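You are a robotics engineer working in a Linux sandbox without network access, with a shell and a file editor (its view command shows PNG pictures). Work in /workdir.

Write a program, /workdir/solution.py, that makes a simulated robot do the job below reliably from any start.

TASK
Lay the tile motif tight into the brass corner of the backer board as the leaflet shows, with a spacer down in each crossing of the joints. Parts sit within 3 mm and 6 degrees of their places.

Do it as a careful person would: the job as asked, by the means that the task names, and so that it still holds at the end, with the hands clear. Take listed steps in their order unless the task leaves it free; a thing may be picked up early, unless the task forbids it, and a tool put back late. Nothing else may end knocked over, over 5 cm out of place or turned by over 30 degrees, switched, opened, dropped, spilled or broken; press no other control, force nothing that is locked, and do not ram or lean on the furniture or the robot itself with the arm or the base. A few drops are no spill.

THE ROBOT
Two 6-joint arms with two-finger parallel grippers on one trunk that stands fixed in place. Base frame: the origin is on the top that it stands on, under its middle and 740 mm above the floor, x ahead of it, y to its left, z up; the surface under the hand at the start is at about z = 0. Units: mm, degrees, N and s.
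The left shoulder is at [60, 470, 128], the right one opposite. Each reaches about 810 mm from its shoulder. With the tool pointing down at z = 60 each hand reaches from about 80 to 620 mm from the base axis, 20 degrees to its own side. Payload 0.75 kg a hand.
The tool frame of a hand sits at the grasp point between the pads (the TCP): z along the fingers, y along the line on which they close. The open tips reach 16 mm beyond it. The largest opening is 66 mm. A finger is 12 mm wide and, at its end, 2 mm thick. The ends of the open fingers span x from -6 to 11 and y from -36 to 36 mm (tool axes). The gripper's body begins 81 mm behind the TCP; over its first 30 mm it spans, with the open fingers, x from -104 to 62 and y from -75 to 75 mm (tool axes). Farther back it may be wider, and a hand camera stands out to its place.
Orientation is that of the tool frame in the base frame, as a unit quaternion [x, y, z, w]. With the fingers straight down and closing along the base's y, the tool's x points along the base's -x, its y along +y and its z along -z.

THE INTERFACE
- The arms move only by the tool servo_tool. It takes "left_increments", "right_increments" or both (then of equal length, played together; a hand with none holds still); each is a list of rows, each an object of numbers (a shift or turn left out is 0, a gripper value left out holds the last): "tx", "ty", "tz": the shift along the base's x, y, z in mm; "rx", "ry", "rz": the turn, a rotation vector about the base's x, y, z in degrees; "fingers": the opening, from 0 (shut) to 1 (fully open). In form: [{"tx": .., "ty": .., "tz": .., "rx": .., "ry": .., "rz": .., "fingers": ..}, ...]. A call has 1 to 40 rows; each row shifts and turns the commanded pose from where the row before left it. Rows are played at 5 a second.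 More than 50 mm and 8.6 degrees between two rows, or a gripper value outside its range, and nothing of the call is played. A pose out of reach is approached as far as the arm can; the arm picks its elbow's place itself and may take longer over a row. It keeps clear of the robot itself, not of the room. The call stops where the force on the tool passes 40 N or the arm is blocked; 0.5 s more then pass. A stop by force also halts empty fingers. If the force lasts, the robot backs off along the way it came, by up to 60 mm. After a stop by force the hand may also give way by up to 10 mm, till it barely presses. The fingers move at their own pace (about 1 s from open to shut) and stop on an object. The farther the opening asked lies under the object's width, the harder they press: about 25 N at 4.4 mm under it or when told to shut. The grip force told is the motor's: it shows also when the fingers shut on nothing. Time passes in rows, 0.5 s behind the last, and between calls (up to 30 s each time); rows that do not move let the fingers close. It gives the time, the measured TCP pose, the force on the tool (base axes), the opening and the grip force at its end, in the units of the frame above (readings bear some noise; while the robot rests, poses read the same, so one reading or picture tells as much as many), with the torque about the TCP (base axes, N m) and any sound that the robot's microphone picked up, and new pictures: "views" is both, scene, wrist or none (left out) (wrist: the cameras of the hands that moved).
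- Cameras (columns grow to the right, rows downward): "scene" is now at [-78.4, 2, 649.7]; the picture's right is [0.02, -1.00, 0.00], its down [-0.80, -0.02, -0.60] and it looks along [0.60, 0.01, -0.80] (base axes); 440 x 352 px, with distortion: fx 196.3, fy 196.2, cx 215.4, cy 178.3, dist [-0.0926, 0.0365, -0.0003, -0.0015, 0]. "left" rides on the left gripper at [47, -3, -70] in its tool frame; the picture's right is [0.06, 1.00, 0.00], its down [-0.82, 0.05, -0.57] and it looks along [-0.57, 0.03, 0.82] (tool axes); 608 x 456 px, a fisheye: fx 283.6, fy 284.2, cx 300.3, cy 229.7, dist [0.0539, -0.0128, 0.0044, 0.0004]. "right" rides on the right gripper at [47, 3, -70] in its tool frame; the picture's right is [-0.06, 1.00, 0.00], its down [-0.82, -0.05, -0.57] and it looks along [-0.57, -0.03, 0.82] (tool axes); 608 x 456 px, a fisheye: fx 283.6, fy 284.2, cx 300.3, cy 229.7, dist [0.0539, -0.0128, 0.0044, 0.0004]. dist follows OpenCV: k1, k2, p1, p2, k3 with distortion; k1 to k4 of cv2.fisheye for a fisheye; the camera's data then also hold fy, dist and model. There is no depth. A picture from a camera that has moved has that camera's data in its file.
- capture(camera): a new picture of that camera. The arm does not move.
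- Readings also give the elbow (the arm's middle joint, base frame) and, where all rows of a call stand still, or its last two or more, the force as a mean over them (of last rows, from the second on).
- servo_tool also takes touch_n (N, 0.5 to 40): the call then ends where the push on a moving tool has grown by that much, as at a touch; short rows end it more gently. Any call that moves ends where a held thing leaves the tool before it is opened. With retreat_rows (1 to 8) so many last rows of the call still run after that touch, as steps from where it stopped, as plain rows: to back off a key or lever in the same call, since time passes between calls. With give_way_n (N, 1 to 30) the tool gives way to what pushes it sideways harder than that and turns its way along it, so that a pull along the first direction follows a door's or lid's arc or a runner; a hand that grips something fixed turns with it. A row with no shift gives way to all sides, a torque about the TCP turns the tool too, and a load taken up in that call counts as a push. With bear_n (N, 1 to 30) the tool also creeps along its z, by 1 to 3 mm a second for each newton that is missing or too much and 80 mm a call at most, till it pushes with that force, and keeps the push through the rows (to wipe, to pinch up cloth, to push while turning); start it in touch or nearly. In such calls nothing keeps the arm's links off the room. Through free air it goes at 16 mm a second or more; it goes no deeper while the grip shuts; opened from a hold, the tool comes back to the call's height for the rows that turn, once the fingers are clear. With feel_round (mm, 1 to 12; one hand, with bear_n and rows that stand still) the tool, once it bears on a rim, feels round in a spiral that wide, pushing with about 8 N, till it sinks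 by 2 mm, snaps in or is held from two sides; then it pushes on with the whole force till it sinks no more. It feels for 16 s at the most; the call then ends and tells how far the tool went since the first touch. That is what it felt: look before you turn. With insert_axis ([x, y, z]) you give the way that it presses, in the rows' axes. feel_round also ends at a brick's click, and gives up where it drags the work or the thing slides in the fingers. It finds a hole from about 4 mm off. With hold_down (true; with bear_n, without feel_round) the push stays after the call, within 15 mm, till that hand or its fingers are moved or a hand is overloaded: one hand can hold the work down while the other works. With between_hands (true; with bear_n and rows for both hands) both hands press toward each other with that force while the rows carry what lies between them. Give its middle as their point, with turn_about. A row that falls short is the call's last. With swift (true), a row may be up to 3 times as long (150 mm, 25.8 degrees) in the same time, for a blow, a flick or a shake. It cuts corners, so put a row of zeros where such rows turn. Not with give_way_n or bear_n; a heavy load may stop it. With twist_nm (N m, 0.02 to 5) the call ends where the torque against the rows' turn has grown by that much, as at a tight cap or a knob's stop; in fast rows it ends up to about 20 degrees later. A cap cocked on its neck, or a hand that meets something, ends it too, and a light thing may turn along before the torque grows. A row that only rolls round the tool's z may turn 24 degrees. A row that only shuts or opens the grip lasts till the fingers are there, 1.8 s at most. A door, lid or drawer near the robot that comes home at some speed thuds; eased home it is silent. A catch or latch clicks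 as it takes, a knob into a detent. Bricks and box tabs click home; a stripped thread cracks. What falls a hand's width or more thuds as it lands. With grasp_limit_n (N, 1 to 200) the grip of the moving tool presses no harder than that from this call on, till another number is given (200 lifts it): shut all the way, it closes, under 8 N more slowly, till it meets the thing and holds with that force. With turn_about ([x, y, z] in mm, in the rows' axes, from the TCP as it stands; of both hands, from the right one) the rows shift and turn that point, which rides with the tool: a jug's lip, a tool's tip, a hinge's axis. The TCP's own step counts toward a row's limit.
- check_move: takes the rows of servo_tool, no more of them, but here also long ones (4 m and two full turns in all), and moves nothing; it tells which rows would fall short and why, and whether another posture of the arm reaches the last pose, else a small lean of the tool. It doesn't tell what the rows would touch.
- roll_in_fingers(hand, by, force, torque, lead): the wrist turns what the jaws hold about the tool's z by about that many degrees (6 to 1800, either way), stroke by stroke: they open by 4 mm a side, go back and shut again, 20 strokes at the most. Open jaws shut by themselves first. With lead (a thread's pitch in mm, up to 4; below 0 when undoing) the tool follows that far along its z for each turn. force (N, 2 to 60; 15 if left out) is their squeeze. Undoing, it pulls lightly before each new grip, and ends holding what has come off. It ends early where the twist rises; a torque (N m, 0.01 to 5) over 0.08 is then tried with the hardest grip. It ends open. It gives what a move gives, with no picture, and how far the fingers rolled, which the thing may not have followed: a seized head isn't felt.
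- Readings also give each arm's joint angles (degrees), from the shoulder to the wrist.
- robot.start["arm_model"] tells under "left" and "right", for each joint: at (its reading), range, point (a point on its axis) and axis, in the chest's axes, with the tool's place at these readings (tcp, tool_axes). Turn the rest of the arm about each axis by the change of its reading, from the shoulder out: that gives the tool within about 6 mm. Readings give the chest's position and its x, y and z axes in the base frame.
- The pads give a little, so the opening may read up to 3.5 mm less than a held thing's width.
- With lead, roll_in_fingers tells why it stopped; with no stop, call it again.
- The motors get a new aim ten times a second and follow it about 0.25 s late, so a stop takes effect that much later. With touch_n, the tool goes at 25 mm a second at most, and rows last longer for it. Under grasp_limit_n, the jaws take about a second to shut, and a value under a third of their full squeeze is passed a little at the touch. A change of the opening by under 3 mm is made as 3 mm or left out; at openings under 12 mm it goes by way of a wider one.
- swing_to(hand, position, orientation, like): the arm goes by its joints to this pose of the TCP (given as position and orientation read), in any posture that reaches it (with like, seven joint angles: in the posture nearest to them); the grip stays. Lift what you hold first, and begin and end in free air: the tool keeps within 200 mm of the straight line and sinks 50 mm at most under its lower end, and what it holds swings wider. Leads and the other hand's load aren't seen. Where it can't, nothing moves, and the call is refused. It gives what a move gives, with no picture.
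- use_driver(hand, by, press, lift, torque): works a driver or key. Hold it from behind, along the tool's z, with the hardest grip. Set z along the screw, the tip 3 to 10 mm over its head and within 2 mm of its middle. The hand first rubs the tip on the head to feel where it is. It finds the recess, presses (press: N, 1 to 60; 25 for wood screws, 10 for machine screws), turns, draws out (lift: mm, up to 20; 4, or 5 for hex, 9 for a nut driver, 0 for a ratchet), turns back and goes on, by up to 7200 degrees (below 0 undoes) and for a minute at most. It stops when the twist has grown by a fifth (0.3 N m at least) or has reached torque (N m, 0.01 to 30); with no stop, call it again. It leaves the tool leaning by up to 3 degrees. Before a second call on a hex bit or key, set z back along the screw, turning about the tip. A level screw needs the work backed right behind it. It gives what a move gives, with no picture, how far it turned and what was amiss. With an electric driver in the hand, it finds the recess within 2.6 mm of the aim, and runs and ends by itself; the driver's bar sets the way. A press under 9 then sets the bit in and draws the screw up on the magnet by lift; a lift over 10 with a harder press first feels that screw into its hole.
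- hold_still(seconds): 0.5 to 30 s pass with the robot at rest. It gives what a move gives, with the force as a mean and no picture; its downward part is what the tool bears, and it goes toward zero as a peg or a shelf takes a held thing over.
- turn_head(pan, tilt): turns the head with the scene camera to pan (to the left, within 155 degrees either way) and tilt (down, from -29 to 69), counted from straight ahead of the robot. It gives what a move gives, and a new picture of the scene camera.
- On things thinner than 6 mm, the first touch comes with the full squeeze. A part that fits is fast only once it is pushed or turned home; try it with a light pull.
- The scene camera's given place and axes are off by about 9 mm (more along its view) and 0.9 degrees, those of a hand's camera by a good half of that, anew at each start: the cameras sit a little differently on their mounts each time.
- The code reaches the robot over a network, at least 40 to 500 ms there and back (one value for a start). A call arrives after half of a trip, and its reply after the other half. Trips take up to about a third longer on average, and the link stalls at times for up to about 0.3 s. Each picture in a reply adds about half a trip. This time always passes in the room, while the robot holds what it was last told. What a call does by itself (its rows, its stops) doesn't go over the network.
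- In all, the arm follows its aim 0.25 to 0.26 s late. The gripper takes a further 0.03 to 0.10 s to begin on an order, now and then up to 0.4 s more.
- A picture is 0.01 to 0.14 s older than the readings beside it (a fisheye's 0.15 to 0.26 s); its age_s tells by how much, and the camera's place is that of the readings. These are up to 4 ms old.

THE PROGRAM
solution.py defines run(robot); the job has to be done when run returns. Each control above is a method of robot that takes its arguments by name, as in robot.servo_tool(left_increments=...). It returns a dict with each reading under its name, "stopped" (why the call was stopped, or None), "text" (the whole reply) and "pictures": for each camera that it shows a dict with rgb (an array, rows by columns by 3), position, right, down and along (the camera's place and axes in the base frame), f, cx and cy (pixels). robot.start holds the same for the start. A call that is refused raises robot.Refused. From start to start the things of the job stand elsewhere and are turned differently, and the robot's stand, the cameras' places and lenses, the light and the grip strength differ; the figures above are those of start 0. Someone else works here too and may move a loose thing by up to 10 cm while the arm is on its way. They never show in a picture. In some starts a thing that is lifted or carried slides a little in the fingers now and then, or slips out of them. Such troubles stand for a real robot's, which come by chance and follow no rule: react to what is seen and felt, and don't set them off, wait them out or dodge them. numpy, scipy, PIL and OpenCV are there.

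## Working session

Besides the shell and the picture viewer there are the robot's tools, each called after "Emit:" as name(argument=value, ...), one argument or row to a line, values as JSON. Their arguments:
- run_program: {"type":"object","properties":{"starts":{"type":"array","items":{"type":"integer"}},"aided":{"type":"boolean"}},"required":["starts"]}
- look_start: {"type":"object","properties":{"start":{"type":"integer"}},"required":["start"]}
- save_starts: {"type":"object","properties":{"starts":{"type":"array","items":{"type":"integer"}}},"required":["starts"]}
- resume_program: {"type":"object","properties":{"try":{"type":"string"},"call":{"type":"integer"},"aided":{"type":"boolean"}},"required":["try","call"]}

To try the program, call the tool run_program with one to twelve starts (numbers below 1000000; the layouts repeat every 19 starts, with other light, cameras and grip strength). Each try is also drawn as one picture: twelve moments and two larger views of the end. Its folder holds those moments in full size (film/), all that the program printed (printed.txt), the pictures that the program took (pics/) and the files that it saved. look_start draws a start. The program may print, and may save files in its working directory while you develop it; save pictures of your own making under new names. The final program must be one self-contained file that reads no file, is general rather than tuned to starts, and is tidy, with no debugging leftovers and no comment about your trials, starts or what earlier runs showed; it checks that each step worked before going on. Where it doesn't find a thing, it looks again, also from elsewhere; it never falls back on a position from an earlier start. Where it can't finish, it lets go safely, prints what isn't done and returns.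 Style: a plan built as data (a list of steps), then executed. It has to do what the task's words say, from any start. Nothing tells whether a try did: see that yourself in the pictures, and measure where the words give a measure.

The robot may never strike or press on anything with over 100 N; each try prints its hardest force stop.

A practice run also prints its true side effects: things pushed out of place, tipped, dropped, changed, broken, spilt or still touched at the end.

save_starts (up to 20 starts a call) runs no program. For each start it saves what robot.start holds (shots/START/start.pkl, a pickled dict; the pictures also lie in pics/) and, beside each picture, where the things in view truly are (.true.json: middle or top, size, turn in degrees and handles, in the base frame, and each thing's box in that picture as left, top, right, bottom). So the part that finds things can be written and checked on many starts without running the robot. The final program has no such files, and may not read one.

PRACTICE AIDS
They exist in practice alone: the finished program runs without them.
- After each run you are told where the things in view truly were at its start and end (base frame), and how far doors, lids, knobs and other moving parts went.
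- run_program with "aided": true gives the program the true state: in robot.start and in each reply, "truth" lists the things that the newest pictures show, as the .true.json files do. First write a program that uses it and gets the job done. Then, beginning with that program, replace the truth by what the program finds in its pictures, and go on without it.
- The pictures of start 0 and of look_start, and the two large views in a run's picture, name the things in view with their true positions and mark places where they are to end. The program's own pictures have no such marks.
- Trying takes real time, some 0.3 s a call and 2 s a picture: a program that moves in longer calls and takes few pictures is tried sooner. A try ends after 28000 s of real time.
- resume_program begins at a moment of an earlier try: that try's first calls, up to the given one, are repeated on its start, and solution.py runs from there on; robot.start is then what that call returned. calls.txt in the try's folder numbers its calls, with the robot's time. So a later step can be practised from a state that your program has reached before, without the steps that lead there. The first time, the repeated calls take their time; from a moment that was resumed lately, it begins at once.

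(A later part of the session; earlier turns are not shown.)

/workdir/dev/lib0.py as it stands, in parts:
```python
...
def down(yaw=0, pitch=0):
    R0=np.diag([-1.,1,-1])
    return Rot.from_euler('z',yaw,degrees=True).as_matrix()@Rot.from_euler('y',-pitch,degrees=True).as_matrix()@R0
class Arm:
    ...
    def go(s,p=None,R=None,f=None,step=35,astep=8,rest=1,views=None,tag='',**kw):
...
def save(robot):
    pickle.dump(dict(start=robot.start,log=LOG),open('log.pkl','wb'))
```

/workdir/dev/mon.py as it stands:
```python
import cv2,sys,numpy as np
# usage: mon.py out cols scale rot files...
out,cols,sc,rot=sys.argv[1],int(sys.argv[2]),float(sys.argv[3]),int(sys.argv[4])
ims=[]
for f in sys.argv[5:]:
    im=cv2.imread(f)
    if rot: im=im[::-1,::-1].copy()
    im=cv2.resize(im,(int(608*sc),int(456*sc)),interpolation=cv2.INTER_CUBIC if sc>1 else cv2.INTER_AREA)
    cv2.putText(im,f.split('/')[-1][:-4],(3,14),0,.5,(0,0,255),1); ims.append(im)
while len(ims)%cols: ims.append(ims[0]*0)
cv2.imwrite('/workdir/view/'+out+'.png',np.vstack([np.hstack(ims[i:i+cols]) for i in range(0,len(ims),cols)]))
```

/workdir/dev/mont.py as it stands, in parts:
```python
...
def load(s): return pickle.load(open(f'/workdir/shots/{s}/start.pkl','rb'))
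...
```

View /workdir/view/a.png

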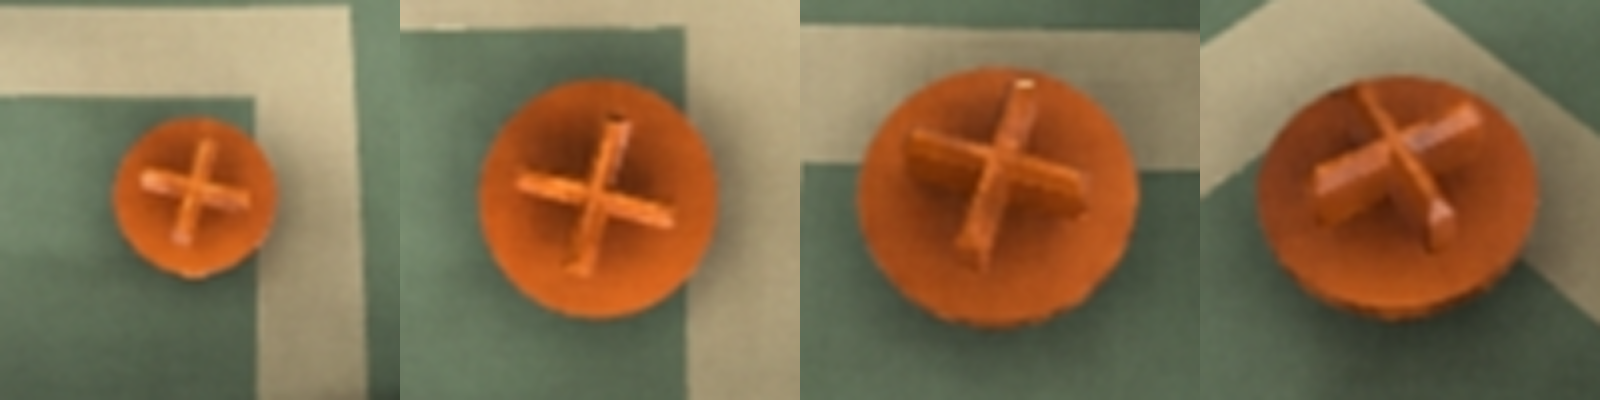

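View /workdir/view/b.png

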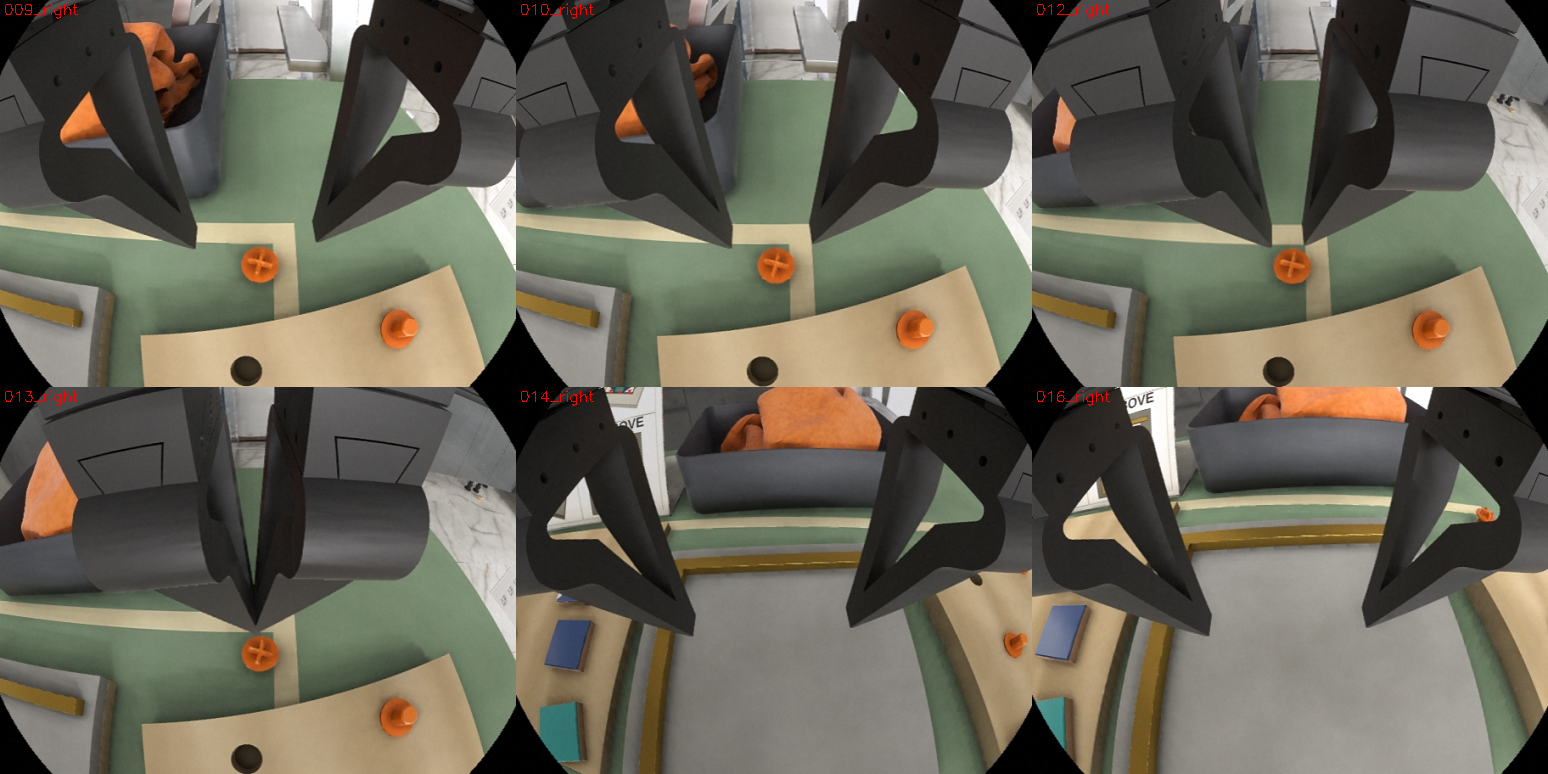

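```bash
cd /workdir; cat > dev/kin.py <<'E'
import numpy as np
from scipy.spatial.transform import Rotation as Rot
IDX=[0,1,3,4,5,6]
class Kin:
    def __init__(s,start,side):
        m=start['arm_model'][side]
        s.at=np.array(m['at'])[IDX]; s.rng=np.array(m['range'])[IDX]
        c=np.array(start['chest_position'] if 'chest_position' in start else [0,0,128.])
        s.pt=np.array(m['point'])[IDX]+c; s.ax=np.array(m['axis'])[IDX]; s.ax/=np.linalg.norm(s.ax,axis=1)[:,None]
        s.tcp=np.array(m['tcp'])+c; s.R0=Rot.from_matrix(np.array(m['tool_axes']).T).as_matrix()
    def fk(s,q,jac=False):
        R=np.eye(3);t=np.zeros(3);A=[];P=[]
        for i in range(6):
            A.append(R@s.ax[i]);P.append(R@s.pt[i]+t)
            Ri=Rot.from_rotvec(s.ax[i]*np.radians(q[i]-s.at[i])).as_matrix()
            t=t+R@(s.pt[i]-Ri@s.pt[i]);R=R@Ri
        p=R@s.tcp+t
        if not jac: return p,R@s.R0
        J=np.array([np.r_[np.cross(a,p-o)*np.pi/180,a] for a,o in zip(A,P)]).T
        return p,R@s.R0,J
    def ik(s,p,R,q):
        q=np.array(q,float)
        for i in range(50):
            p1,R1,J=s.fk(q,True)
            e=np.r_[p-p1,Rot.from_matrix(R@R1.T).as_rotvec(degrees=True)]
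            if np.abs(e).max()<1e-4:break
            dq=np.linalg.solve(J,e); q+=dq*min(1,20/np.abs(dq).max())
        return q
E
cat > dev/an1.py <<'E'
import pickle,sys,numpy as np
sys.path.insert(0,'dev')
from kin import *
np.set_printoptions(precision=2,suppress=True,linewidth=200,floatmode='fixed',sign=' ')
D=pickle.load(open(sys.argv[1],'rb'))
print([k for k in D['log'][0]['r']])
K={s:Kin(D['start'],s) for s in('left','right')}
for i,l in enumerate(D['log']):
    s=l['side'];r=l['r'];k=K[s]
    q=np.array(r[s+'_joint angles'])[IDX]
    mp=np.array(r[s+'_position']);mR=Rot.from_quat(r[s+'_orientation']).as_matrix()
    qm=k.ik(mp,mR,q);qc=k.ik(l['p'],l['R'],q)
    if i<100: print(i,qm[:3],qm[4],'| err',qm-qc, (qm-q if i<12 else ''))
E
python3 dev/an1.py runs/004_start5/log.pkl
```

```text
['stopped', 'text', 'time_s', 'left_position', 'left_orientation', 'left_wrist_force', 'left_moment', 'left_opening', 'left_grip_force', 'left_joint angles', 'left_elbow', 'right_position', 'right_orientation', 'right_wrist_force', 'right_moment', 'right_opening', 'right_grip_force', 'right_joint angles', 'right_elbow', "left joints allow a turn about the tool's z of", 'chest position', 'chest axes', 'head pan, tilt', 'truth', 'pictures']
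0 [ 41.12 -19.47 104.64] 94.38246083363347 | err [-0.68  0.08 -1.26  0.19  0.70 -0.55] [ 0.02  0.03 -0.06  0.03  0.08  0.10]
1 [ 30.69  23.88  77.03] 78.95419058602809 | err [-0.33 -0.28  0.12  0.30 -0.01 -0.62] [-0.01 -0.02  0.03  0.02 -0.05 -0.04]
2 [ 26.01  44.78  57.66] 99.73295184137685 | err [-0.16 -1.22  2.01  0.13 -1.17 -0.12] [ 0.01  0.08 -0.04  0.09  0.03 -0.06]
3 [ 31.03  29.62  84.18] 68.4825412773655 | err [ 0.01  1.60  0.06 -0.74  0.65  0.30] [-0.07  0.02 -0.02  0.10  0.08 -0.15]
4 [ 35.21  28.43  87.12] 65.06608971359937 | err [ 0.04  1.45  0.61 -0.49 -0.12  0.69] [ 0.01  0.03 -0.08 -0.10  0.07  0.05]
5 [ 31.26  25.14  78.59] 77.9935406878204 | err [ 0.23  0.98  1.68  0.09 -0.97  0.44] [ 0.06 -0.06 -0.01 -0.09 -0.01  0.12]
6 [ 31.23  25.13  78.41] 78.12678366072991 | err [ 0.20  0.98  1.49  0.19 -0.84  0.39] [ 0.03  0.03  0.01  0.01  0.03  0.07]
7 [ 31.24  25.03  78.40] 78.14313388268796 | err [ 0.21  0.87  1.48  0.13 -0.82  0.41] [ 0.04 -0.07 -0.00 -0.05 -0.06  0.09]
8 [ 31.21  24.93  78.46] 78.0254562015053 | err [ 0.18  0.77  1.54  0.17 -0.94  0.37] [ 0.01 -0.07  0.16 -0.01 -0.17  0.05]
9 [ 31.22  24.95  78.36] 78.09873125608061 | err [ 0.20  0.80  1.44  0.17 -0.87  0.39] [ 0.02 -0.05  0.06 -0.01 -0.10  0.07]
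10 [ 60.51  37.36  54.73] 87.77080911485346 | err [-0.03 -1.03  1.91 -0.04 -1.03 -0.03] [ 0.01  0.06 -0.07 -0.01 -0.03  0.07]
11 [ 60.54  38.92  58.90] 81.63076417403623 | err [-0.00 -0.34 -0.04 -0.07 -0.19  0.01] [ 0.04 -0.08  0.20 -0.04 -0.17 -0.00]
12 [ 60.51  39.01  58.91] 81.68526601126955 | err [ 0.07 -0.38  0.20 -0.03 -0.23  0.07] 
13 [ 60.52  39.05  58.91] 81.6530111430413 | err [ 0.16 -0.47  0.42 -0.03 -0.36  0.17] 
14 [ 60.55  39.07  59.18] 81.46022151462056 | err [ 0.29 -0.57  0.92 -0.09 -0.65  0.30] 
15 [ 60.44  39.08  59.21] 81.4124639865098 | err [ 0.27 -0.69  1.18 -0.09 -0.80  0.28] 
16 [ 60.34  39.20  58.99] 81.66692282106506 | err [ 0.27 -0.69  1.19 -0.04 -0.65  0.27] 
17 [ 60.30  39.18  59.08] 81.59536370715583 | err [ 0.32 -0.84  1.51 -0.04 -0.82  0.32] 
18 [ 60.30  39.24  59.16] 81.5645616426796 | err [ 0.41 -0.91  1.81 -0.10 -0.96  0.43] 
19 [ 60.15  39.45  58.77] 81.59260945026412 | err [ 0.35 -0.83  1.66 -0.14 -1.04  0.37] 
20 [ 60.00  39.68  58.52] 81.66265869265081 | err [ 0.29 -0.73  1.64 -0.04 -1.07  0.30] 
21 [ 59.96  39.70  58.49] 81.67547653643287 | err [ 0.35 -0.85  1.85 -0.04 -1.16  0.35] 
22 [ 59.88  39.72  58.44] 81.65269292460646 | err [ 0.36 -0.96  2.04 -0.14 -1.29  0.38] 
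23 [ 59.65  39.86  58.15] 81.84629834049683 | err [ 0.22 -0.95  2.00 -0.04 -1.21  0.11] 
24 [ 59.56  39.82  58.29] 81.6952443376977 | err [ 0.22 -1.12  2.38 -0.14 -1.47  0.12] 
25 [ 59.41  39.91  57.99] 82.05919132839402 | err [ 0.17 -1.17  2.33 -0.10 -1.21  0.06] 
26 [ 59.40  39.96  57.93] 82.0646729896632 | err [ 0.06 -0.98  2.02 -0.10 -1.10 -0.04] 
27 [ 59.40  39.97  57.95] 82.0482275723728 | err [-0.03 -0.84  1.79 -0.10 -1.01 -0.13] 
28 [ 59.41  39.96  57.99] 82.00495780593656 | err [-0.11 -0.71  1.60 -0.10 -0.94 -0.21] 
29 [ 59.46  40.00  58.18] 82.0405838570533 | err [-0.16 -0.54  1.54 -0.12 -0.80 -0.26] 
30 [ 59.66  40.07  58.18] 82.12105737196384 | err [-0.05 -0.34  1.31 -0.08 -0.61 -0.16] 
31 [ 59.66  40.05  58.27] 82.06049789939678 | err [-0.14 -0.23  1.16 -0.08 -0.57 -0.24] 
32 [ 59.72  39.98  58.78] 81.774208004848 | err [-0.17 -0.17  1.44 -0.03 -0.75 -0.28] 
33 [ 59.85  39.93  58.89] 81.71602477774346 | err [-0.14 -0.09  1.31 -0.03 -0.70 -0.13] 
34 [ 59.97  39.95  59.09] 81.59650490431565 | err [-0.10  0.05  1.28 -0.09 -0.72 -0.09] 
35 [ 59.96  39.94  59.28] 81.57199607235216 | err [-0.20  0.17  1.24 -0.05 -0.64 -0.20] 
36 [ 60.14  40.02  59.43] 81.58435683924007 | err [-0.12  0.38  1.17 -0.06 -0.53 -0.11] 
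37 [ 60.27  39.97  59.66] 81.51961679246197 | err [-0.09  0.45  1.17 -0.11 -0.50 -0.07] 
38 [ 60.37  39.97  59.87] 81.4055688246767 | err [-0.08  0.58  1.16 -0.17 -0.51 -0.05] 
39 [ 60.42  39.89  60.23] 81.28192789837058 | err [-0.12  0.62  1.29 -0.13 -0.53 -0.10] 
40 [ 60.55  39.90  60.23] 81.27205206360645 | err [-0.09  0.75  1.07 -0.12 -0.45 -0.07] 
41 [ 60.62  39.85  60.61] 81.19198172467694 | err [-0.11  0.83  1.24 -0.13 -0.43 -0.09] 
42 [ 60.73  39.81  60.76] 81.08433364257718 | err [-0.09  0.91  1.17 -0.13 -0.44 -0.07] 
43 [ 60.85  39.84  61.02] 80.79590302798854 | err [-0.06  1.06  1.21 -0.13 -0.64 -0.04] 
44 [ 60.92  39.87  61.56] 80.63803835961424 | err [-0.09  1.21  1.54 -0.09 -0.70 -0.07] 
45 [ 60.94  39.73  62.00] 80.33487792867143 | err [-0.17  1.19  1.76 -0.09 -0.91 -0.15] 
46 [ 60.95  39.73  61.96] 80.37335882679527 | err [-0.06  1.07  1.94 -0.09 -0.96 -0.16] 
47 [ 61.00  39.69  61.97] 80.34498948176333 | err [ 0.08  0.91  2.16 -0.19 -1.09 -0.00] 
48 [ 60.98  39.66  61.93] 80.31718797165745 | err [ 0.16  0.76  2.34 -0.14 -1.21  0.07] 
49 [ 60.97  39.63  61.68] 80.44926932433722 | err [ 0.24  0.60  2.31 -0.18 -1.17  0.16] 
50 [ 60.94  39.61  61.28] 80.49952233189182 | err [ 0.31  0.47  2.13 -0.11 -1.22  0.21] 
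51 [ 60.98  39.69  60.85] 80.79973424843625 | err [ 0.44  0.43  1.92 -0.21 -1.02  0.36] 
52 [ 60.87  39.65  60.50] 80.99467645653603 | err [ 0.27  0.16  1.96 -0.10 -1.00  0.29] 
53 [ 60.85  39.59  60.37] 80.92505405635721 | err [ 0.21 -0.12  2.23 -0.09 -1.24  0.22] 
54 [ 60.86  39.64  59.75] 81.2356444158421 | err [ 0.16 -0.29  2.01 -0.08 -1.11  0.17] 
55 [ 60.89  39.65  59.33] 81.49674330423198 | err [ 0.14 -0.50  1.99 -0.12 -1.03  0.16] 
56 [ 60.91  39.65  58.87] 81.64609094791932 | err [ 0.11 -0.73  1.94 -0.21 -1.06  0.14] 
57 [ 60.87  39.68  58.23] 81.89356055028763 | err [ 0.02 -0.93  1.71 -0.15 -1.00  0.04] 
58 [ 60.87  39.86  58.10] 82.00342456490772 | err [-0.04 -0.97  1.99 -0.10 -1.07 -0.02] 
59 [ 60.90  40.04  57.82] 82.04968760950926 | err [-0.06 -1.03  2.13 -0.20 -1.21 -0.04] 
60 [ 60.92  40.27  57.26] 82.3756678872038 | err [-0.09 -1.03  1.99 -0.20 -1.08 -0.06] 
61 [ 60.93  40.32  57.16] 82.42833965885623 | err [-0.13 -1.22  2.33 -0.20 -1.22 -0.22] 
62 [ 61.09  40.57  56.67] 82.65725669623775 | err [-0.02 -1.20  2.27 -0.20 -1.18 -0.11] 
63 [ 61.12  40.86  56.14] 82.90893545091173 | err [-0.05 -1.15  2.17 -0.20 -1.13 -0.14] 
64 [ 61.27  41.10  55.68] 83.1254810625348 | err [ 0.05 -1.15  2.15 -0.20 -1.11 -0.04] 
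65 [ 61.27  41.42  54.96] 83.43175060059106 | err [ 0.00 -1.08  1.88 -0.15 -1.00 -0.10] 
66 [ 61.34  41.47  55.00] 83.4946433181563 | err [ 0.12 -0.79  1.47 -0.10 -0.74  0.02] 
67 [ 61.37  41.48  55.39] 83.28648902595702 | err [ 0.21 -0.53  1.42 -0.21 -0.75  0.12] 
68 [ 61.35  41.50  55.66] 83.16527676808424 | err [ 0.24 -0.27  1.25 -0.17 -0.67  0.15] 
69 [ 61.32  41.49  56.21] 83.0294176591926 | err [ 0.26 -0.04  1.37 -0.13 -0.62  0.16] 
70 [ 61.28  41.41  56.89] 82.69324585385492 | err [ 0.27  0.11  1.62 -0.14 -0.76  0.17] 
71 [ 61.24  41.45  57.23] 82.57152443174958 | err [ 0.28  0.38  1.54 -0.15 -0.69  0.19] 
72 [ 61.23  41.44  57.42] 82.38983826365653 | err [ 0.33  0.60  1.31 -0.15 -0.69  0.23] 
73 [ 61.23  41.38  58.05] 82.07036091378265 | err [ 0.38  0.77  1.53 -0.16 -0.82  0.28] 
74 [ 61.23  41.35  58.09] 82.05211484028472 | err [ 0.42  0.98  1.16 -0.16 -0.65  0.33] 
75 [ 61.14  41.37  58.51] 82.0246957436065 | err [ 0.38  1.22  1.17 -0.13 -0.50  0.29] 
76 [ 61.01  41.31  58.88] 81.71916682134014 | err [ 0.31  1.38  1.14 -0.13 -0.63  0.22] 
77 [ 60.94  41.34  59.08] 81.74367910992333 | err [ 0.29  1.63  0.94 -0.15 -0.42  0.20] 
78 [ 60.88  41.20  59.37] 81.5896676220895 | err [ 0.29  1.72  0.83 -0.15 -0.40  0.31] 
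79 [ 60.75  40.87  60.00] 81.2959649870283 | err [ 0.21  1.60  1.07 -0.15 -0.52  0.23] 
80 [ 60.70  40.60  60.50] 81.06190074746203 | err [ 0.21  1.56  1.17 -0.16 -0.58  0.23] 
81 [ 60.56  40.32  60.95] 80.89145364614953 | err [ 0.12  1.49  1.24 -0.16 -0.58  0.15] 
82 [ 60.55  40.28  61.01] 80.87287089240411 | err [ 0.16  1.66  0.92 -0.16 -0.43  0.19] 
83 [ 60.54  40.14  61.24] 80.78418211808933 | err [ 0.21  1.74  0.76 -0.16 -0.35  0.24] 
84 [ 60.39  39.90  61.70] 80.56538799851299 | err [ 0.11  1.71  0.85 -0.17 -0.40  0.14] 
85 [ 60.36  39.56  62.22] 80.38853248637598 | err [ 0.13  1.58  0.99 -0.17 -0.42  0.17] 
86 [ 60.33  39.47  62.30] 80.2965750532785 | err [ 0.05  1.28  1.44 -0.11 -0.67  0.07] 
87 [ 60.37  39.45  62.29] 80.26761579596389 | err [ 0.04  1.05  1.81 -0.21 -0.87  0.08] 
88 [ 60.36  39.37  62.14] 80.14561321849354 | err [-0.02  0.75  2.04 -0.14 -1.16  0.00] 
89 [ 60.35  39.37  61.86] 80.16488124461995 | err [-0.09  0.54  2.15 -0.13 -1.31 -0.06] 
90 [ 60.42  39.41  61.18] 80.59112928393547 | err [-0.07  0.36  1.86 -0.27 -1.05 -0.02] 
91 [ 60.46  39.46  61.04] 80.68694844911008 | err [-0.08  0.19  2.11 -0.27 -1.13 -0.03] 
92 [ 60.43  39.37  60.99] 80.7875085655731 | err [-0.11  0.14  2.18 -0.11 -1.19 -0.10] 
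93 [ 60.45  39.41  60.62] 81.11070910793754 | err [-0.09  0.21  1.95 -0.11 -1.04 -0.07] 
94 [ 60.48  39.39  60.58] 81.27076924006565 | err [-0.06  0.23  2.04 -0.17 -1.04 -0.04] 
95 [ 60.51  39.42  60.48] 81.35044619009827 | err [-0.03  0.29  2.06 -0.17 -1.13 -0.00] 
96 [ 60.53  39.37  60.30] 81.41183940946854 | err [-0.01  0.27  2.02 -0.21 -1.23  0.02] 
97 [ 60.53  39.25  60.46] 81.3728947628482 | err [-0.02  0.19  2.32 -0.21 -1.44  0.02] 
98 [ 60.52  39.22  60.48] 81.44387487424541 | err [-0.02  0.19  2.47 -0.11 -1.53 -0.01] 
99 [ 60.54  39.29  60.29] 81.65840174928938 | err [-0.00  0.29  2.42 -0.17 -1.49  0.02] 
```

```bash
cd /workdir; cat dev/lib0.py > solution.py; cat >> solution.py <<'E'
import time
def run(robot):
    t0=time.time(); print('wall',t0)
    L=Arm(robot,'left');Rr=Arm(robot,'right')
    B=[t for t in robot.start['truth'] if t['name']=='backer board'][0]['centre']
    def g(A,p,R,**k):
        t=time.time(); s=A.last['time_s']; A.go(p,R,**k); print('   wall %.1f'%(time.time()-t))
    Rr.go([250,-300,250],down(0,0))
    b=np.array([B[0],B[1],0.])
    for A,sg in((L,1),(Rr,-1)):
        for p,y,pt in [([-20,70,170],0,-20),([-20,70,90],0,0),([-20,70,90],-60,0),([-20,70,90],-150,0),([-20,70,90],60,0),([0,20,80],-45,30),([-40,130,80],-45,-10)]:
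            g(A,b+np.array(p)*[1,sg,1],down(y*sg,pt),views='wrist',tag='cal')
        g(A,[300,sg*260,180],down(0,-25),views='wrist',tag='cal')
        g(A,[250,sg*330,230],down(0,0))
    g(Rr,[300,-110,170],down(0,0))
    g(L,[300,70,190],down(-90,55),views='both',tag='body')
    g(Rr,[300,-110,170],down(90,0))
    g(L,L.p,L.R,views='wrist',tag='body')
    g(Rr,[300,-110,170],down(-90,0),f=0)
    g(L,L.p,L.R,views='wrist',tag='body')
    g(L,L.p,L.R,rest=20)
    save(robot); print('wall',time.time(),time.time()-t0)
E
```

```text
(no output)
```

Emit:
run_program(
  starts=[4,8,13],
  aided=true,
)

```text
start 4: the program ran to its end; ended at 67 s after 26 calls; force stops 0; side effects: none; picture: runs/005_start4/film.png
truly, at the start (base frame, mm): backer board middle [318.0, -81.0, 18.0], turned -89.0 degrees; corner tile middle [434.0, 198.0, 17.0], turned -17.0 degrees; plain tile middle [470.0, 315.0, 15.0], turned 85.0 degrees; corner tile middle [359.0, 275.0, 17.0], turned -81.0 degrees; plain tile middle [313.0, 181.0, 17.0], turned 75.0 degrees; plain tile middle [270.0, 319.0, 17.0], turned 136.0 degrees; plain tile middle [280.0, -245.0, 29.0], turned -90.0 degrees; corner tile middle [204.0, 142.0, 17.0], turned -42.0 degrees; plain tile middle [280.0, -405.0, 29.0], turned -90.0 degrees; corner tile middle [280.0, -325.0, 29.0], turned 0.0 degrees; tile spacer middle [382.0, -275.0, 29.0], turned -90.0 degrees; tile spacer middle [381.0, -453.0, 12.0], turned 56.0 degrees; tile spacer middle [571.0, -422.0, 10.0], turned 91.0 degrees; tile spacer middle [503.0, -332.0, 13.0], turned 125.0 degrees; spacer parts board middle [350.0, -325.0, 12.0], turned -90.0 degrees; tile parts board middle [344.0, 202.0, 6.0], turned -94.0 degrees
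truly, at the end (base frame, mm): backer board middle [318.0, -81.0, 18.0], turned -89.0 degrees; corner tile middle [434.0, 198.0, 17.0], turned -17.0 degrees; plain tile middle [470.0, 315.0, 15.0], turned 85.0 degrees; corner tile middle [359.0, 275.0, 17.0], turned -81.0 degrees; plain tile middle [313.0, 181.0, 17.0], turned 75.0 degrees; plain tile middle [270.0, 319.0, 17.0], turned 136.0 degrees; plain tile middle [280.0, -245.0, 29.0], turned -90.0 degrees; corner tile middle [204.0, 142.0, 17.0], turned -42.0 degrees; plain tile middle [280.0, -405.0, 29.0], turned -90.0 degrees; corner tile middle [280.0, -325.0, 29.0], turned 0.0 degrees; tile spacer middle [382.0, -275.0, 29.0], turned -90.0 degrees; tile spacer middle [381.0, -453.0, 12.0], turned 56.0 degrees; tile spacer middle [503.0, -332.0, 13.0], turned 125.0 degrees; tile parts board middle [344.0, 202.0, 6.0], turned -94.0 degrees; spacer parts board middle [350.0, -325.0, 12.0], turned -90.0 degrees; orange t-shirt middle [624.0, -91.0, 50.0], its own corners (two of the hem, then the upper outer ends) [[723.0, -134.0, 6.0], [690.0, -115.0, 5.0], [720.0, -51.0, 35.0], [720.0, -66.0, 8.0]], the middle of its top edge [565.0, -69.0, 82.0], 13% lying open
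truly, parts that move: cabinet jack release button slides from 0 (shut) to 3 (open) mm: -0 at the start, -0 to -0 on the way, -0 at the end
md [298. -11.  90.] err [-4.  10.  20.4] [ 8.6 -1.4 61.4] F [-5.6, 11.3, -2.2] op 66.0 
   wall 12.5
cal l t17.1 cmd [318. -61.  80.] err [-24.6  59.3  30.4] [-21.   23.7 162.7] F [-1.5, 5.1, 0.0] op 66.0 
   wall 6.1
cal l t18.6 cmd [278.  49.  80.] err [  3.  -30.9  30.3] [ 23.  -29.3 162.2] F [-6.3, 11.4, -2.5] op 66.0 
   wall 5.9
cal l t21.3 cmd [300. 260. 180.] err [  7.4 -34.8  23.8] [ 78.6  -5.5 146.9] F [6.6, -5.7, 1.5] op 66.0 
   wall 9.7
 l t23.5 cmd [250. 330. 230.] err [  9.  -34.1  31.3] [  9.4  -5.  166.3] F [4.6, -3.2, 4.1] op 66.0 
   wall 5.5
cal r t25.8 cmd [ 298. -151.  170.] err [-0.7 -3.5  2.1] [-0.4 -0.7 -0.1] F [-4.9, -5.6, -2.1] op 66.0 
   wall 8.3
cal r t27.7 cmd [ 298. -151.   90.] err [-1.9 -1.9 -8.5] [-1.3  0.7  0.2] F [5.1, 5.0, -0.1] op 66.0 
   wall 7.0
cal r t30.7 cmd [ 298. -151.   90.] err [-3.7 -2.7 -8.2] [-0.9  1.3  0. ] F [0.9, 2.1, -2.2] op 66.0 
   wall 9.3
cal r t34.4 cmd [ 298. -151.   90.] err [-4.1 -3.8 -4.8] [-1.1  2.2 -0.3] F [-1.2, -1.0, -2.8] op 66.0 
   wall 11.2
cal r t37.8 cmd [ 298. -151.   90.] err [-3.8 -2.9 -1.8] [ -2.5  -0.7 -75. ] F [-0.2, -0.3, 1.2] op 66.0 
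   wall 14.7
cal r t39.1 cmd [ 318. -101.   80.] err [-24.2 -51.1   8. ] [  32.2   29.6 -173.4] F [1.7, 1.4, 0.1] op 66.0 
   wall 8.9
cal r t40.4 cmd [ 278. -211.   80.] err [ 8.9 49.7 10.4] [ -14.4  -19.1 -177.8] F [-4.0, -3.6, -0.8] op 66.0 
   wall 7.0
cal r t42.9 cmd [ 300. -260.  180.] err [10.5 52.5  0.9] [ -69.    -5.5 -161.2] F [-0.2, -0.8, -3.1] op 66.0 
   wall 8.6
 r t45.1 cmd [ 250. -330.  230.] err [13.6 52.9  8.3] [   6.5   -4.4 -175.5] F [4.5, 4.4, 3.3] op 66.0 
   wall 5.0
 r t47.6 cmd [ 300. -110.  170.] err [ 9.7 49.2  9.6] [   7.6   -3.7 -175.3] F [-4.0, -9.4, -2.9] op 66.0 
   wall 6.5
body l t49.7 cmd [300.  70. 190.] err [-25.6 126.7  59.6] [  29.1  -83.1 -111.8] F [1.1, -1.2, 2.6] op 66.0 
   wall 8.6
 r t52.6 cmd [ 300. -110.  170.] err [10.2 53.3 -4.9] [ -4.4  -2.8 141. ] F [4.6, 10.2, 1.0] op 66.0 
   wall 6.3
body l t53.9 cmd [300.  70. 190.] err [-26.4 126.1  58.3] [  28.9  -83.1 -112. ] F [1.1, -0.7, 2.6] op 66.0 
   wall 4.4
 r t59.8 cmd [ 300. -110.  170.] err [ 9.  52.6  5.9] [  5.5   7.4 145.6] F [1.2, 3.7, 1.6] op 0.0 
   wall 16.0
body l t61.1 cmd [300.  70. 190.] err [-26.8 125.9  57.4] [  28.8  -83.  -112.1] F [-1.0, 0.2, 0.1] op 66.0 
   wall 4.5
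 l t66.4 cmd [300.  70. 190.] err [-26.9 125.8  57.2] [  28.8  -83.  -112.1] F [-1.0, -0.1, -0.4] op 66.0 
   wall 13.8
wall 1798439793.378975 217.5202615261078

start 8: the program ran to its end; ended at 66 s after 26 calls; force stops 0; side effects: none; picture: runs/005_start8/film.png
truly, at the start (base frame, mm): backer board middle [347.0, 47.0, 18.0], turned 91.0 degrees; corner tile middle [449.0, 278.0, 17.0], turned -66.0 degrees; plain tile middle [357.0, 339.0, 17.0], turned -140.0 degrees; corner tile middle [343.0, 419.0, 14.0], turned -4.0 degrees; plain tile middle [458.0, 392.0, 17.0], turned 10.0 degrees; plain tile middle [222.0, 396.0, 17.0], turned -126.0 degrees; plain tile middle [280.0, -145.0, 29.0], turned -90.0 degrees; corner tile middle [272.0, 290.0, 17.0], turned 106.0 degrees; plain tile middle [280.0, -305.0, 29.0], turned -90.0 degrees; corner tile middle [280.0, -225.0, 29.0], turned 0.0 degrees; tile spacer middle [382.0, -175.0, 29.0], turned -90.0 degrees; tile spacer middle [428.0, -94.0, 13.0], turned 62.0 degrees; tile spacer middle [503.0, -231.0, 13.0], turned 122.0 degrees; tile spacer middle [153.0, -276.0, 10.0], turned -142.0 degrees; tile parts board middle [333.0, 294.0, 6.0], turned -88.0 degrees; spacer parts board middle [350.0, -225.0, 12.0], turned -90.0 degrees
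truly, at the end (base frame, mm): backer board middle [307.0, 56.0, 18.0], turned 91.0 degrees; corner tile middle [449.0, 278.0, 17.0], turned -66.0 degrees; plain tile middle [357.0, 339.0, 17.0], turned -140.0 degrees; corner tile middle [343.0, 419.0, 14.0], turned -4.0 degrees; plain tile middle [458.0, 392.0, 17.0], turned 10.0 degrees; plain tile middle [222.0, 396.0, 17.0], turned -126.0 degrees; plain tile middle [280.0, -145.0, 29.0], turned -90.0 degrees; corner tile middle [272.0, 290.0, 17.0], turned 106.0 degrees; plain tile middle [280.0, -305.0, 29.0], turned -90.0 degrees; corner tile middle [280.0, -225.0, 29.0], turned 0.0 degrees; tile spacer middle [382.0, -175.0, 29.0], turned -90.0 degrees; tile spacer middle [428.0, -94.0, 13.0], turned 62.0 degrees; tile spacer middle [503.0, -231.0, 13.0], turned 122.0 degrees; tile spacer middle [153.0, -276.0, 10.0], turned -142.0 degrees; spacer parts board middle [350.0, -225.0, 12.0], turned -90.0 degrees; tile parts board middle [333.0, 294.0, 6.0], turned -88.0 degrees
wall 9.7
cal l t15.5 cmd [327. 117.  90.] err [-1.3  2.5  1.2] [ 2.4 -1.2 71.3] F [0.8, -1.4, 0.8] op 66.0 
   wall 11.3
cal l t16.8 cmd [347.  67.  80.] err [-23.   51.4  11.3] [-30.6  29.5 170.2] F [0.8, -0.8, 1.3] op 66.0 
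   wall 6.5
cal l t18.0 cmd [307. 177.  80.] err [ 10.9 -49.7  12. ] [ 13.5 -18.8 174.3] F [-2.0, 2.7, -1.0] op 66.0 
   wall 6.1
cal l t20.5 cmd [300. 260. 180.] err [ 12.2 -50.2   1.5] [ 69.8  -5.9 162. ] F [-0.4, -0.2, -4.6] op 66.0 
   wall 9.0
 l t22.7 cmd [250. 330. 230.] err [ 14.9 -52.9  11.5] [ -6.5  -4.7 175.6] F [4.6, -4.0, 2.9] op 66.0 
   wall 5.1
cal r t25.6 cmd [327. -23. 170.] err [ 1.2 -3.2  0.3] [ 0.1  0.  -0.6] F [-7.8, -11.0, -3.9] op 66.0 
   wall 9.4
cal r t27.5 cmd [327. -23.  90.] err [ -0.7  -4.1 -15.3] [-1.3  1.  -0.1] F [6.6, 10.2, -0.6] op 66.0 
   wall 6.8
cal r t30.3 cmd [327. -23.  90.] err [ -2.8  -5.4 -14.4] [-1.3  2.  -0.3] F [-1.5, -2.9, -3.6] op 66.0 
   wall 9.2
cal r t34.0 cmd [327. -23.  90.] err [-1.5 -4.2 -0.3] [-1.7  1.6 -0.4] F [-5.0, -9.2, -1.0] op 66.0 
   wall 11.6
cal r t37.5 cmd [327. -23.  90.] err [-1.9 -1.7 -1.5] [ -1.8  -1.4 -65.2] F [2.8, 4.5, 1.4] op 66.0 
   wall 13.8
cal r t38.7 cmd [347.  27.  80.] err [-22.8 -51.    8.1] [  28.7   30.5 -164.2] F [3.0, 3.0, 1.5] op 66.0 
   wall 6.7
cal r t40.0 cmd [307. -83.  80.] err [10.1 49.   7.6] [ -12.5  -18.7 -168.4] F [-3.3, -4.0, -0.2] op 66.0 
   wall 6.5
cal r t42.5 cmd [ 300. -260.  180.] err [13.  53.   4.4] [ -65.3   -5.7 -157. ] F [5.8, 4.8, 1.6] op 66.0 
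   wall 9.4
 r t44.6 cmd [ 250. -330.  230.] err [13.1 52.4 11.2] [   7.    -5.1 -169.7] F [3.8, 3.3, 3.1] op 66.0 
   wall 6.0
 r t47.1 cmd [ 300. -110.  170.] err [10.6 47.2  9.7] [   7.7   -4.9 -169.5] F [-4.8, -9.0, -3.3] op 66.0 
   wall 7.0
body l t49.5 cmd [300.  70. 190.] err [-12.1  75.8  38.1] [  31.7 -102.5  -99.1] F [1.2, 0.8, 2.6] op 66.0 
   wall 9.2
 r t52.2 cmd [ 300. -110.  170.] err [11.3 51.9 -2.9] [ -5.9  -2.7 145.6] F [5.6, 8.9, 2.1] op 66.0 
   wall 6.3
body l t53.5 cmd [300.  70. 190.] err [-12.6  75.1  36.7] [  31.7 -102.5  -99.2] F [-0.9, 0.5, 1.9] op 66.0 
   wall 4.1
 r t59.3 cmd [ 300. -110.  170.] err [10.6 51.9  5.8] [  6.9   8.  145.8] F [2.8, 3.8, 1.7] op 0.0 
   wall 15.5
body l t60.7 cmd [300.  70. 190.] err [-13.1  75.   35.4] [  31.4 -102.4  -99.4] F [-0.3, 0.7, 1.6] op 66.0 
   wall 5.5
 l t66.0 cmd [300.  70. 190.] err [-13.2  75.   34.8] [  31.4 -102.4  -99.4] F [-1.2, 0.6, 1.2] op 66.0 
   wall 13.2
wall 1798439790.73322 214.0043203830719

start 13: the program ran to its end; ended at 57 s after 26 calls; force stops 0; side effects: none; picture: runs/005_start13/film.png
truly, at the start (base frame, mm): backer board middle [340.0, 85.0, 18.0], turned -90.0 degrees; corner tile middle [452.0, 270.0, 17.0], turned 43.0 degrees; plain tile middle [467.0, 389.0, 17.0], turned -159.0 degrees; corner tile middle [356.0, 334.0, 17.0], turned -154.0 degrees; plain tile middle [348.0, 250.0, 17.0], turned -113.0 degrees; plain tile middle [295.0, 440.0, 17.0], turned 77.0 degrees; plain tile middle [214.0, -131.0, 29.0], turned -86.0 degrees; corner tile middle [227.0, 307.0, 17.0], turned 72.0 degrees; plain tile middle [225.0, -290.0, 29.0], turned -86.0 degrees; corner tile middle [219.0, -210.0, 29.0], turned 4.0 degrees; tile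 spacer middle [317.0, -153.0, 29.0], turned -86.0 degrees; tile spacer middle [324.0, -253.0, 29.0], turned -86.0 degrees; tile spacer middle [445.0, -156.0, 13.0], turned -51.0 degrees; tile spacer middle [404.0, -248.0, 29.0], turned -86.0 degrees; spacer parts board middle [289.0, -205.0, 12.0], turned -86.0 degrees; tile parts board middle [354.0, 353.0, 6.0], turned -92.0 degrees
truly, at the end (base frame, mm): backer board middle [340.0, 85.0, 18.0], turned -90.0 degrees; corner tile middle [452.0, 270.0, 17.0], turned 43.0 degrees; plain tile middle [467.0, 389.0, 17.0], turned -159.0 degrees; corner tile middle [356.0, 334.0, 17.0], turned -154.0 degrees; plain tile middle [348.0, 250.0, 17.0], turned -113.0 degrees; plain tile middle [295.0, 440.0, 17.0], turned 77.0 degrees; plain tile middle [214.0, -131.0, 29.0], turned -86.0 degrees; corner tile middle [227.0, 307.0, 17.0], turned 72.0 degrees; plain tile middle [225.0, -290.0, 29.0], turned -86.0 degrees; corner tile middle [219.0, -210.0, 29.0], turned 4.0 degrees; tile spacer middle [317.0, -153.0, 29.0], turned -86.0 degrees; tile spacer middle [324.0, -253.0, 29.0], turned -86.0 degrees; tile spacer middle [445.0, -156.0, 13.0], turned -51.0 degrees; tile spacer middle [404.0, -248.0, 29.0], turned -86.0 degrees; spacer parts board middle [289.0, -205.0, 12.0], turned -86.0 degrees; tile parts board middle [354.0, 353.0, 6.0], turned -92.0 degrees
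4
cal l t13.5 cmd [320. 155.  90.] err [-2.9  1.8 -1. ] [ 2.2 -1.1 73.6] F [0.5, -0.5, 0.8] op 66.0 
   wall 8.8
cal l t14.4 cmd [340. 105.  80.] err [-23.6  51.2   8.8] [-31.6  29.7 172.1] F [2.0, -0.4, 0.5] op 66.0 
   wall 4.8
cal l t15.3 cmd [300. 215.  80.] err [  9.6 -49.7   9.8] [ 14.1 -18.9 176.3] F [-2.1, 3.1, 0.4] op 66.0 
   wall 4.9
cal l t17.4 cmd [300. 260. 180.] err [ 11.7 -51.6   0.3] [ 70.   -6.2 164. ] F [-1.4, 0.8, -2.9] op 66.0 
   wall 9.2
 l t19.1 cmd [250. 330. 230.] err [ 13.8 -53.7  10.1] [ -6.8  -4.8 177.5] F [3.6, -3.6, 3.4] op 66.0 
   wall 4.7
cal r t21.9 cmd [320.  15. 170.] err [ -4.  -27.   -1.5] [-0.7 -1.9 -0.5] F [5.2, 4.8, 1.5] op 66.0 
   wall 9.5
cal r t23.4 cmd [320.  15.  90.] err [-10.4 -33.8 -14.9] [-2.5 -0.3  0.3] F [0.1, 0.8, -3.0] op 66.0 
   wall 5.6
cal r t25.9 cmd [320.  15.  90.] err [ -8.4 -28.9  -8.6] [0.3 0.8 0. ] F [2.9, 5.8, -0.4] op 66.0 
   wall 8.9
cal r t29.2 cmd [320.  15.  90.] err [ -8.9 -29.6   7. ] [-0.2  3.1 -0. ] F [-4.9, -10.5, -2.3] op 66.0 
   wall 10.9
cal r t32.3 cmd [320.  15.  90.] err [ -8.8 -28.4   6.7] [ -3.8  -1.  -63.9] F [-0.6, -2.0, -0.1] op 66.0 
   wall 10.7
cal r t33.2 cmd [340.  65.  80.] err [-28.7 -78.2  16.7] [  26.    29.  -164.3] F [-3.0, -6.8, -0.4] op 66.0 
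   wall 4.8
cal r t34.1 cmd [300. -45.  80.] err [ 4.8 22.  16.9] [ -15.   -20.9 -167.2] F [-6.0, -9.5, -2.4] op 66.0 
   wall 5.4
cal r t36.3 cmd [ 300. -260.  180.] err [ 8.6 25.9 12.3] [ -67.9   -5.1 -154.4] F [6.0, 5.1, 1.0] op 66.0 
   wall 11.5
 r t38.0 cmd [ 250. -330.  230.] err [ 8.3 25.4 19.1] [   3.7   -4.6 -168.4] F [3.9, 2.6, 3.6] op 66.0 
   wall 6.1
 r t40.2 cmd [ 300. -110.  170.] err [ 5.2 21.8 16.9] [   4.4   -4.4 -168.2] F [-4.3, -7.8, -3.4] op 66.0 
   wall 7.8
body l t42.6 cmd [300.  70. 190.] err [-12.6  68.1  35. ] [  30.8 -103.5  -97.6] F [-0.2, 0.1, 3.8] op 66.0 
   wall 9.4
 r t44.7 cmd [ 300. -110.  170.] err [ 5.7 25.8  6.2] [ -4.6  -0.5 143.6] F [5.2, 8.7, 1.4] op 66.0 
   wall 4.9
body l t45.8 cmd [300.  70. 190.] err [-12.6  68.1  33.7] [  30.4 -103.6  -97.6] F [-1.1, 0.1, 3.2] op 66.0 
   wall 4.1
 r t51.2 cmd [ 300. -110.  170.] err [ 4.4 25.6 14.7] [  5.7   5.3 144.4] F [2.7, 5.1, 3.5] op 0.0 
   wall 12.4
body l t52.3 cmd [300.  70. 190.] err [-12.5  68.8  32.3] [  30.6 -103.3  -97.7] F [-1.3, 0.5, 0.5] op 66.0 
   wall 4.6
 l t57.1 cmd [300.  70. 190.] err [-12.3  68.8  31.9] [  30.5 -103.2  -97.8] F [-0.3, 1.1, 1.1] op 66.0 
   wall 12.6
wall 1798439769.7333767 193.8730275630951
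```

```bash
cd /workdir; ls runs; for d in runs/00[567]*; do grep -h '^wall' $d/printed.txt; done; cut -c1-100 runs/005*/printed.txt | paste - - | cut -c1-140 | tail -28
```

```text
002_start1
003_start0
004_start5
005_start13
005_start4
005_start8
wall 1798439575.8603494
wall 1798439769.7333767 193.8730275630951
wall 1798439575.8587139
wall 1798439793.378975 217.5202615261078
wall 1798439576.7289004
wall 1798439790.73322 214.0043203830719
   wall 13.8	wall 1798439793.378975 217.5202615261078
wall 1798439576.7289004	 r t2.1 cmd [ 250. -300.  250.] err [0.8 0.2 3.4] [-0.1  0.3 -0.1] F [4.5, 3.5, 3.8] op 66.0 
cal l t3.8 cmd [327. 117. 170.] err [-1.4  1.4  3.5] [-0.3 -0.7  0.8] F [-7.0, 7.2, -3.5] op 66.0 	   wall 5.2
cal l t5.7 cmd [327. 117.  90.] err [-1.4  2.4 -8.3] [ 1.   0.7 -0.2] F [5.4, -7.0, -0.6] op 66.0 	   wall 6.4
cal l t8.6 cmd [327. 117.  90.] err [-3.1  3.3 -8.1] [ 0.7  1.6 -0. ] F [-1.3, 0.3, -2.6] op 66.0 	   wall 9.5
cal l t12.2 cmd [327. 117.  90.] err [-1.9  3.6  1.2] [1.5 1.9 0.4] F [-3.6, 4.3, -1.2] op 66.0 	   wall 9.7
cal l t15.5 cmd [327. 117.  90.] err [-1.3  2.5  1.2] [ 2.4 -1.2 71.3] F [0.8, -1.4, 0.8] op 66.0 	   wall 11.3
cal l t16.8 cmd [347.  67.  80.] err [-23.   51.4  11.3] [-30.6  29.5 170.2] F [0.8, -0.8, 1.3] op 6	   wall 6.5
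cal l t18.0 cmd [307. 177.  80.] err [ 10.9 -49.7  12. ] [ 13.5 -18.8 174.3] F [-2.0, 2.7, -1.0] op 	   wall 6.1
cal l t20.5 cmd [300. 260. 180.] err [ 12.2 -50.2   1.5] [ 69.8  -5.9 162. ] F [-0.4, -0.2, -4.6] op	   wall 9.0
 l t22.7 cmd [250. 330. 230.] err [ 14.9 -52.9  11.5] [ -6.5  -4.7 175.6] F [4.6, -4.0, 2.9] op 66.0	   wall 5.1
cal r t25.6 cmd [327. -23. 170.] err [ 1.2 -3.2  0.3] [ 0.1  0.  -0.6] F [-7.8, -11.0, -3.9] op 66.0	   wall 9.4
cal r t27.5 cmd [327. -23.  90.] err [ -0.7  -4.1 -15.3] [-1.3  1.  -0.1] F [6.6, 10.2, -0.6] op 66.	   wall 6.8
cal r t30.3 cmd [327. -23.  90.] err [ -2.8  -5.4 -14.4] [-1.3  2.  -0.3] F [-1.5, -2.9, -3.6] op 66	   wall 9.2
cal r t34.0 cmd [327. -23.  90.] err [-1.5 -4.2 -0.3] [-1.7  1.6 -0.4] F [-5.0, -9.2, -1.0] op 66.0 	   wall 11.6
cal r t37.5 cmd [327. -23.  90.] err [-1.9 -1.7 -1.5] [ -1.8  -1.4 -65.2] F [2.8, 4.5, 1.4] op 66.0 	   wall 13.8
cal r t38.7 cmd [347.  27.  80.] err [-22.8 -51.    8.1] [  28.7   30.5 -164.2] F [3.0, 3.0, 1.5] op	   wall 6.7
cal r t40.0 cmd [307. -83.  80.] err [10.1 49.   7.6] [ -12.5  -18.7 -168.4] F [-3.3, -4.0, -0.2] op	   wall 6.5
cal r t42.5 cmd [ 300. -260.  180.] err [13.  53.   4.4] [ -65.3   -5.7 -157. ] F [5.8, 4.8, 1.6] op	   wall 9.4
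 r t44.6 cmd [ 250. -330.  230.] err [13.1 52.4 11.2] [   7.    -5.1 -169.7] F [3.8, 3.3, 3.1] op 66	   wall 6.0
 r t47.1 cmd [ 300. -110.  170.] err [10.6 47.2  9.7] [   7.7   -4.9 -169.5] F [-4.8, -9.0, -3.3] op	   wall 7.0
body l t49.5 cmd [300.  70. 190.] err [-12.1  75.8  38.1] [  31.7 -102.5  -99.1] F [1.2, 0.8, 2.6] o	   wall 9.2
 r t52.2 cmd [ 300. -110.  170.] err [11.3 51.9 -2.9] [ -5.9  -2.7 145.6] F [5.6, 8.9, 2.1] op 66.0 	   wall 6.3
body l t53.5 cmd [300.  70. 190.] err [-12.6  75.1  36.7] [  31.7 -102.5  -99.2] F [-0.9, 0.5, 1.9] 	   wall 4.1
 r t59.3 cmd [ 300. -110.  170.] err [10.6 51.9  5.8] [  6.9   8.  145.8] F [2.8, 3.8, 1.7] op 0.0 	   wall 15.5
body l t60.7 cmd [300.  70. 190.] err [-13.1  75.   35.4] [  31.4 -102.4  -99.4] F [-0.3, 0.7, 1.6] 	   wall 5.5
 l t66.0 cmd [300.  70. 190.] err [-13.2  75.   34.8] [  31.4 -102.4  -99.4] F [-1.2, 0.6, 1.2] op 6	   wall 13.2
wall 1798439790.73322 214.0043203830719	
```

```bash
cd /workdir; ls runs/005_start8/pics/*.png | xargs -n1 basename | tr '\n' ' '; P=runs/005_start8/pics; python3 dev/mon.py b 3 0.85 1 $(ls $P/*_left.png | sed -n 2,5p) $(ls $P/*_right.png | sed -n 2,3p); python3 - <<'E'
import pickle
D=pickle.load(open('/workdir/runs/005_start8/log.pkl','rb'))
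for l in D['log']:
    b=[t['centre'] for t in l['r'].get('truth',[]) if t['name']=='backer board']
    if b: print(l['r']['time_s'],b,end='; ')
print(D['log'][5]['r']['text'][-700:])
E
```

```text
000_left.png 000_right.png 000_scene.png 002_left.png 003_left.png 005_left.png 006_left.png 008_left.png 009_left.png 010_left.png 012_left.png 014_right.png 016_right.png 017_right.png 018_right.png 020_right.png 021_right.png 022_right.png 024_right.png 028_left.png 028_scene.png 030_left.png 033_left.png 2.1 [[347.0, 47.0, 18.0]]; 3.8 [[347.0, 47.0, 18.0]]; 5.7 [[307.0, 56.0, 18.0]]; 8.6 [[307.0, 56.0, 18.0]]; 12.2 [[307.0, 56.0, 18.0]]; 15.5 [[307.0, 56.0, 18.0]]; 16.8 [[307.0, 56.0, 18.0]]; 18.0 [[307.0, 56.0, 18.0]]; 20.5 [[307.0, 56.0, 18.0]]; 22.7 [[307.0, 56.0, 18.0]]; 25.6 [[307.0, 56.0, 18.0]]; 27.5 [[307.0, 56.0, 18.0]]; 30.3 [[307.0, 56.0, 18.0]]; 34.0 [[307.0, 56.0, 18.0]]; 37.5 [[307.0, 56.0, 18.0]]; 38.7 [[307.0, 56.0, 18.0]]; 40.0 [[307.0, 56.0, 18.0]]; 42.5 [[307.0, 56.0, 18.0]]; 44.6 [[307.0, 56.0, 18.0]]; 47.1 [[307.0, 56.0, 18.0]]; 49.5 [[307.0, 56.0, 18.0]]; 52.2 [[307.0, 56.0, 18.0]]; 53.5 [[307.0, 56.0, 18.0]]; 59.3 [[307.0, 56.0, 18.0]]; 60.7 [[307.0, 56.0, 18.0]]; 66.0 [[307.0, 56.0, 18.0]]; 9, 0.0, 87.7, -1.2, 73.4, -175.1]
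left_elbow: [157.0, 339.0, 387.0]
left hand out of reach, approached as far as the arm can: row 11 (row 11: joint 6 at its end (1 is at the shoulder); short by 1.0 mm and 8.0 degrees)
right_position: [250.3, -300.9, 252.5]
right_orientation: [0.001, 1.0, 0.0, -0.003]
right_wrist_force: [1.3, 1.1, 0.2]
right_moment: [-0.07, 0.01, -0.02]
right_opening: 66.0
right_grip_force: 0.0
right_joint angles: [41.4, -19.4, 0.0, 105.3, 0.3, 94.4, 41.6]
right_elbow: [28.0, -499.0, 430.9]
left joints allow a turn about the tool's z of: [0.0, -350.0]
chest position: [0.1, -0.2, 128.0]
chest axes: [[1.0, 0.0, 0.0], [0.0, 1.0, 0.0], [0.0, 0.0, 1.0]]
head pan, tilt: [7.5, 59.7]
```

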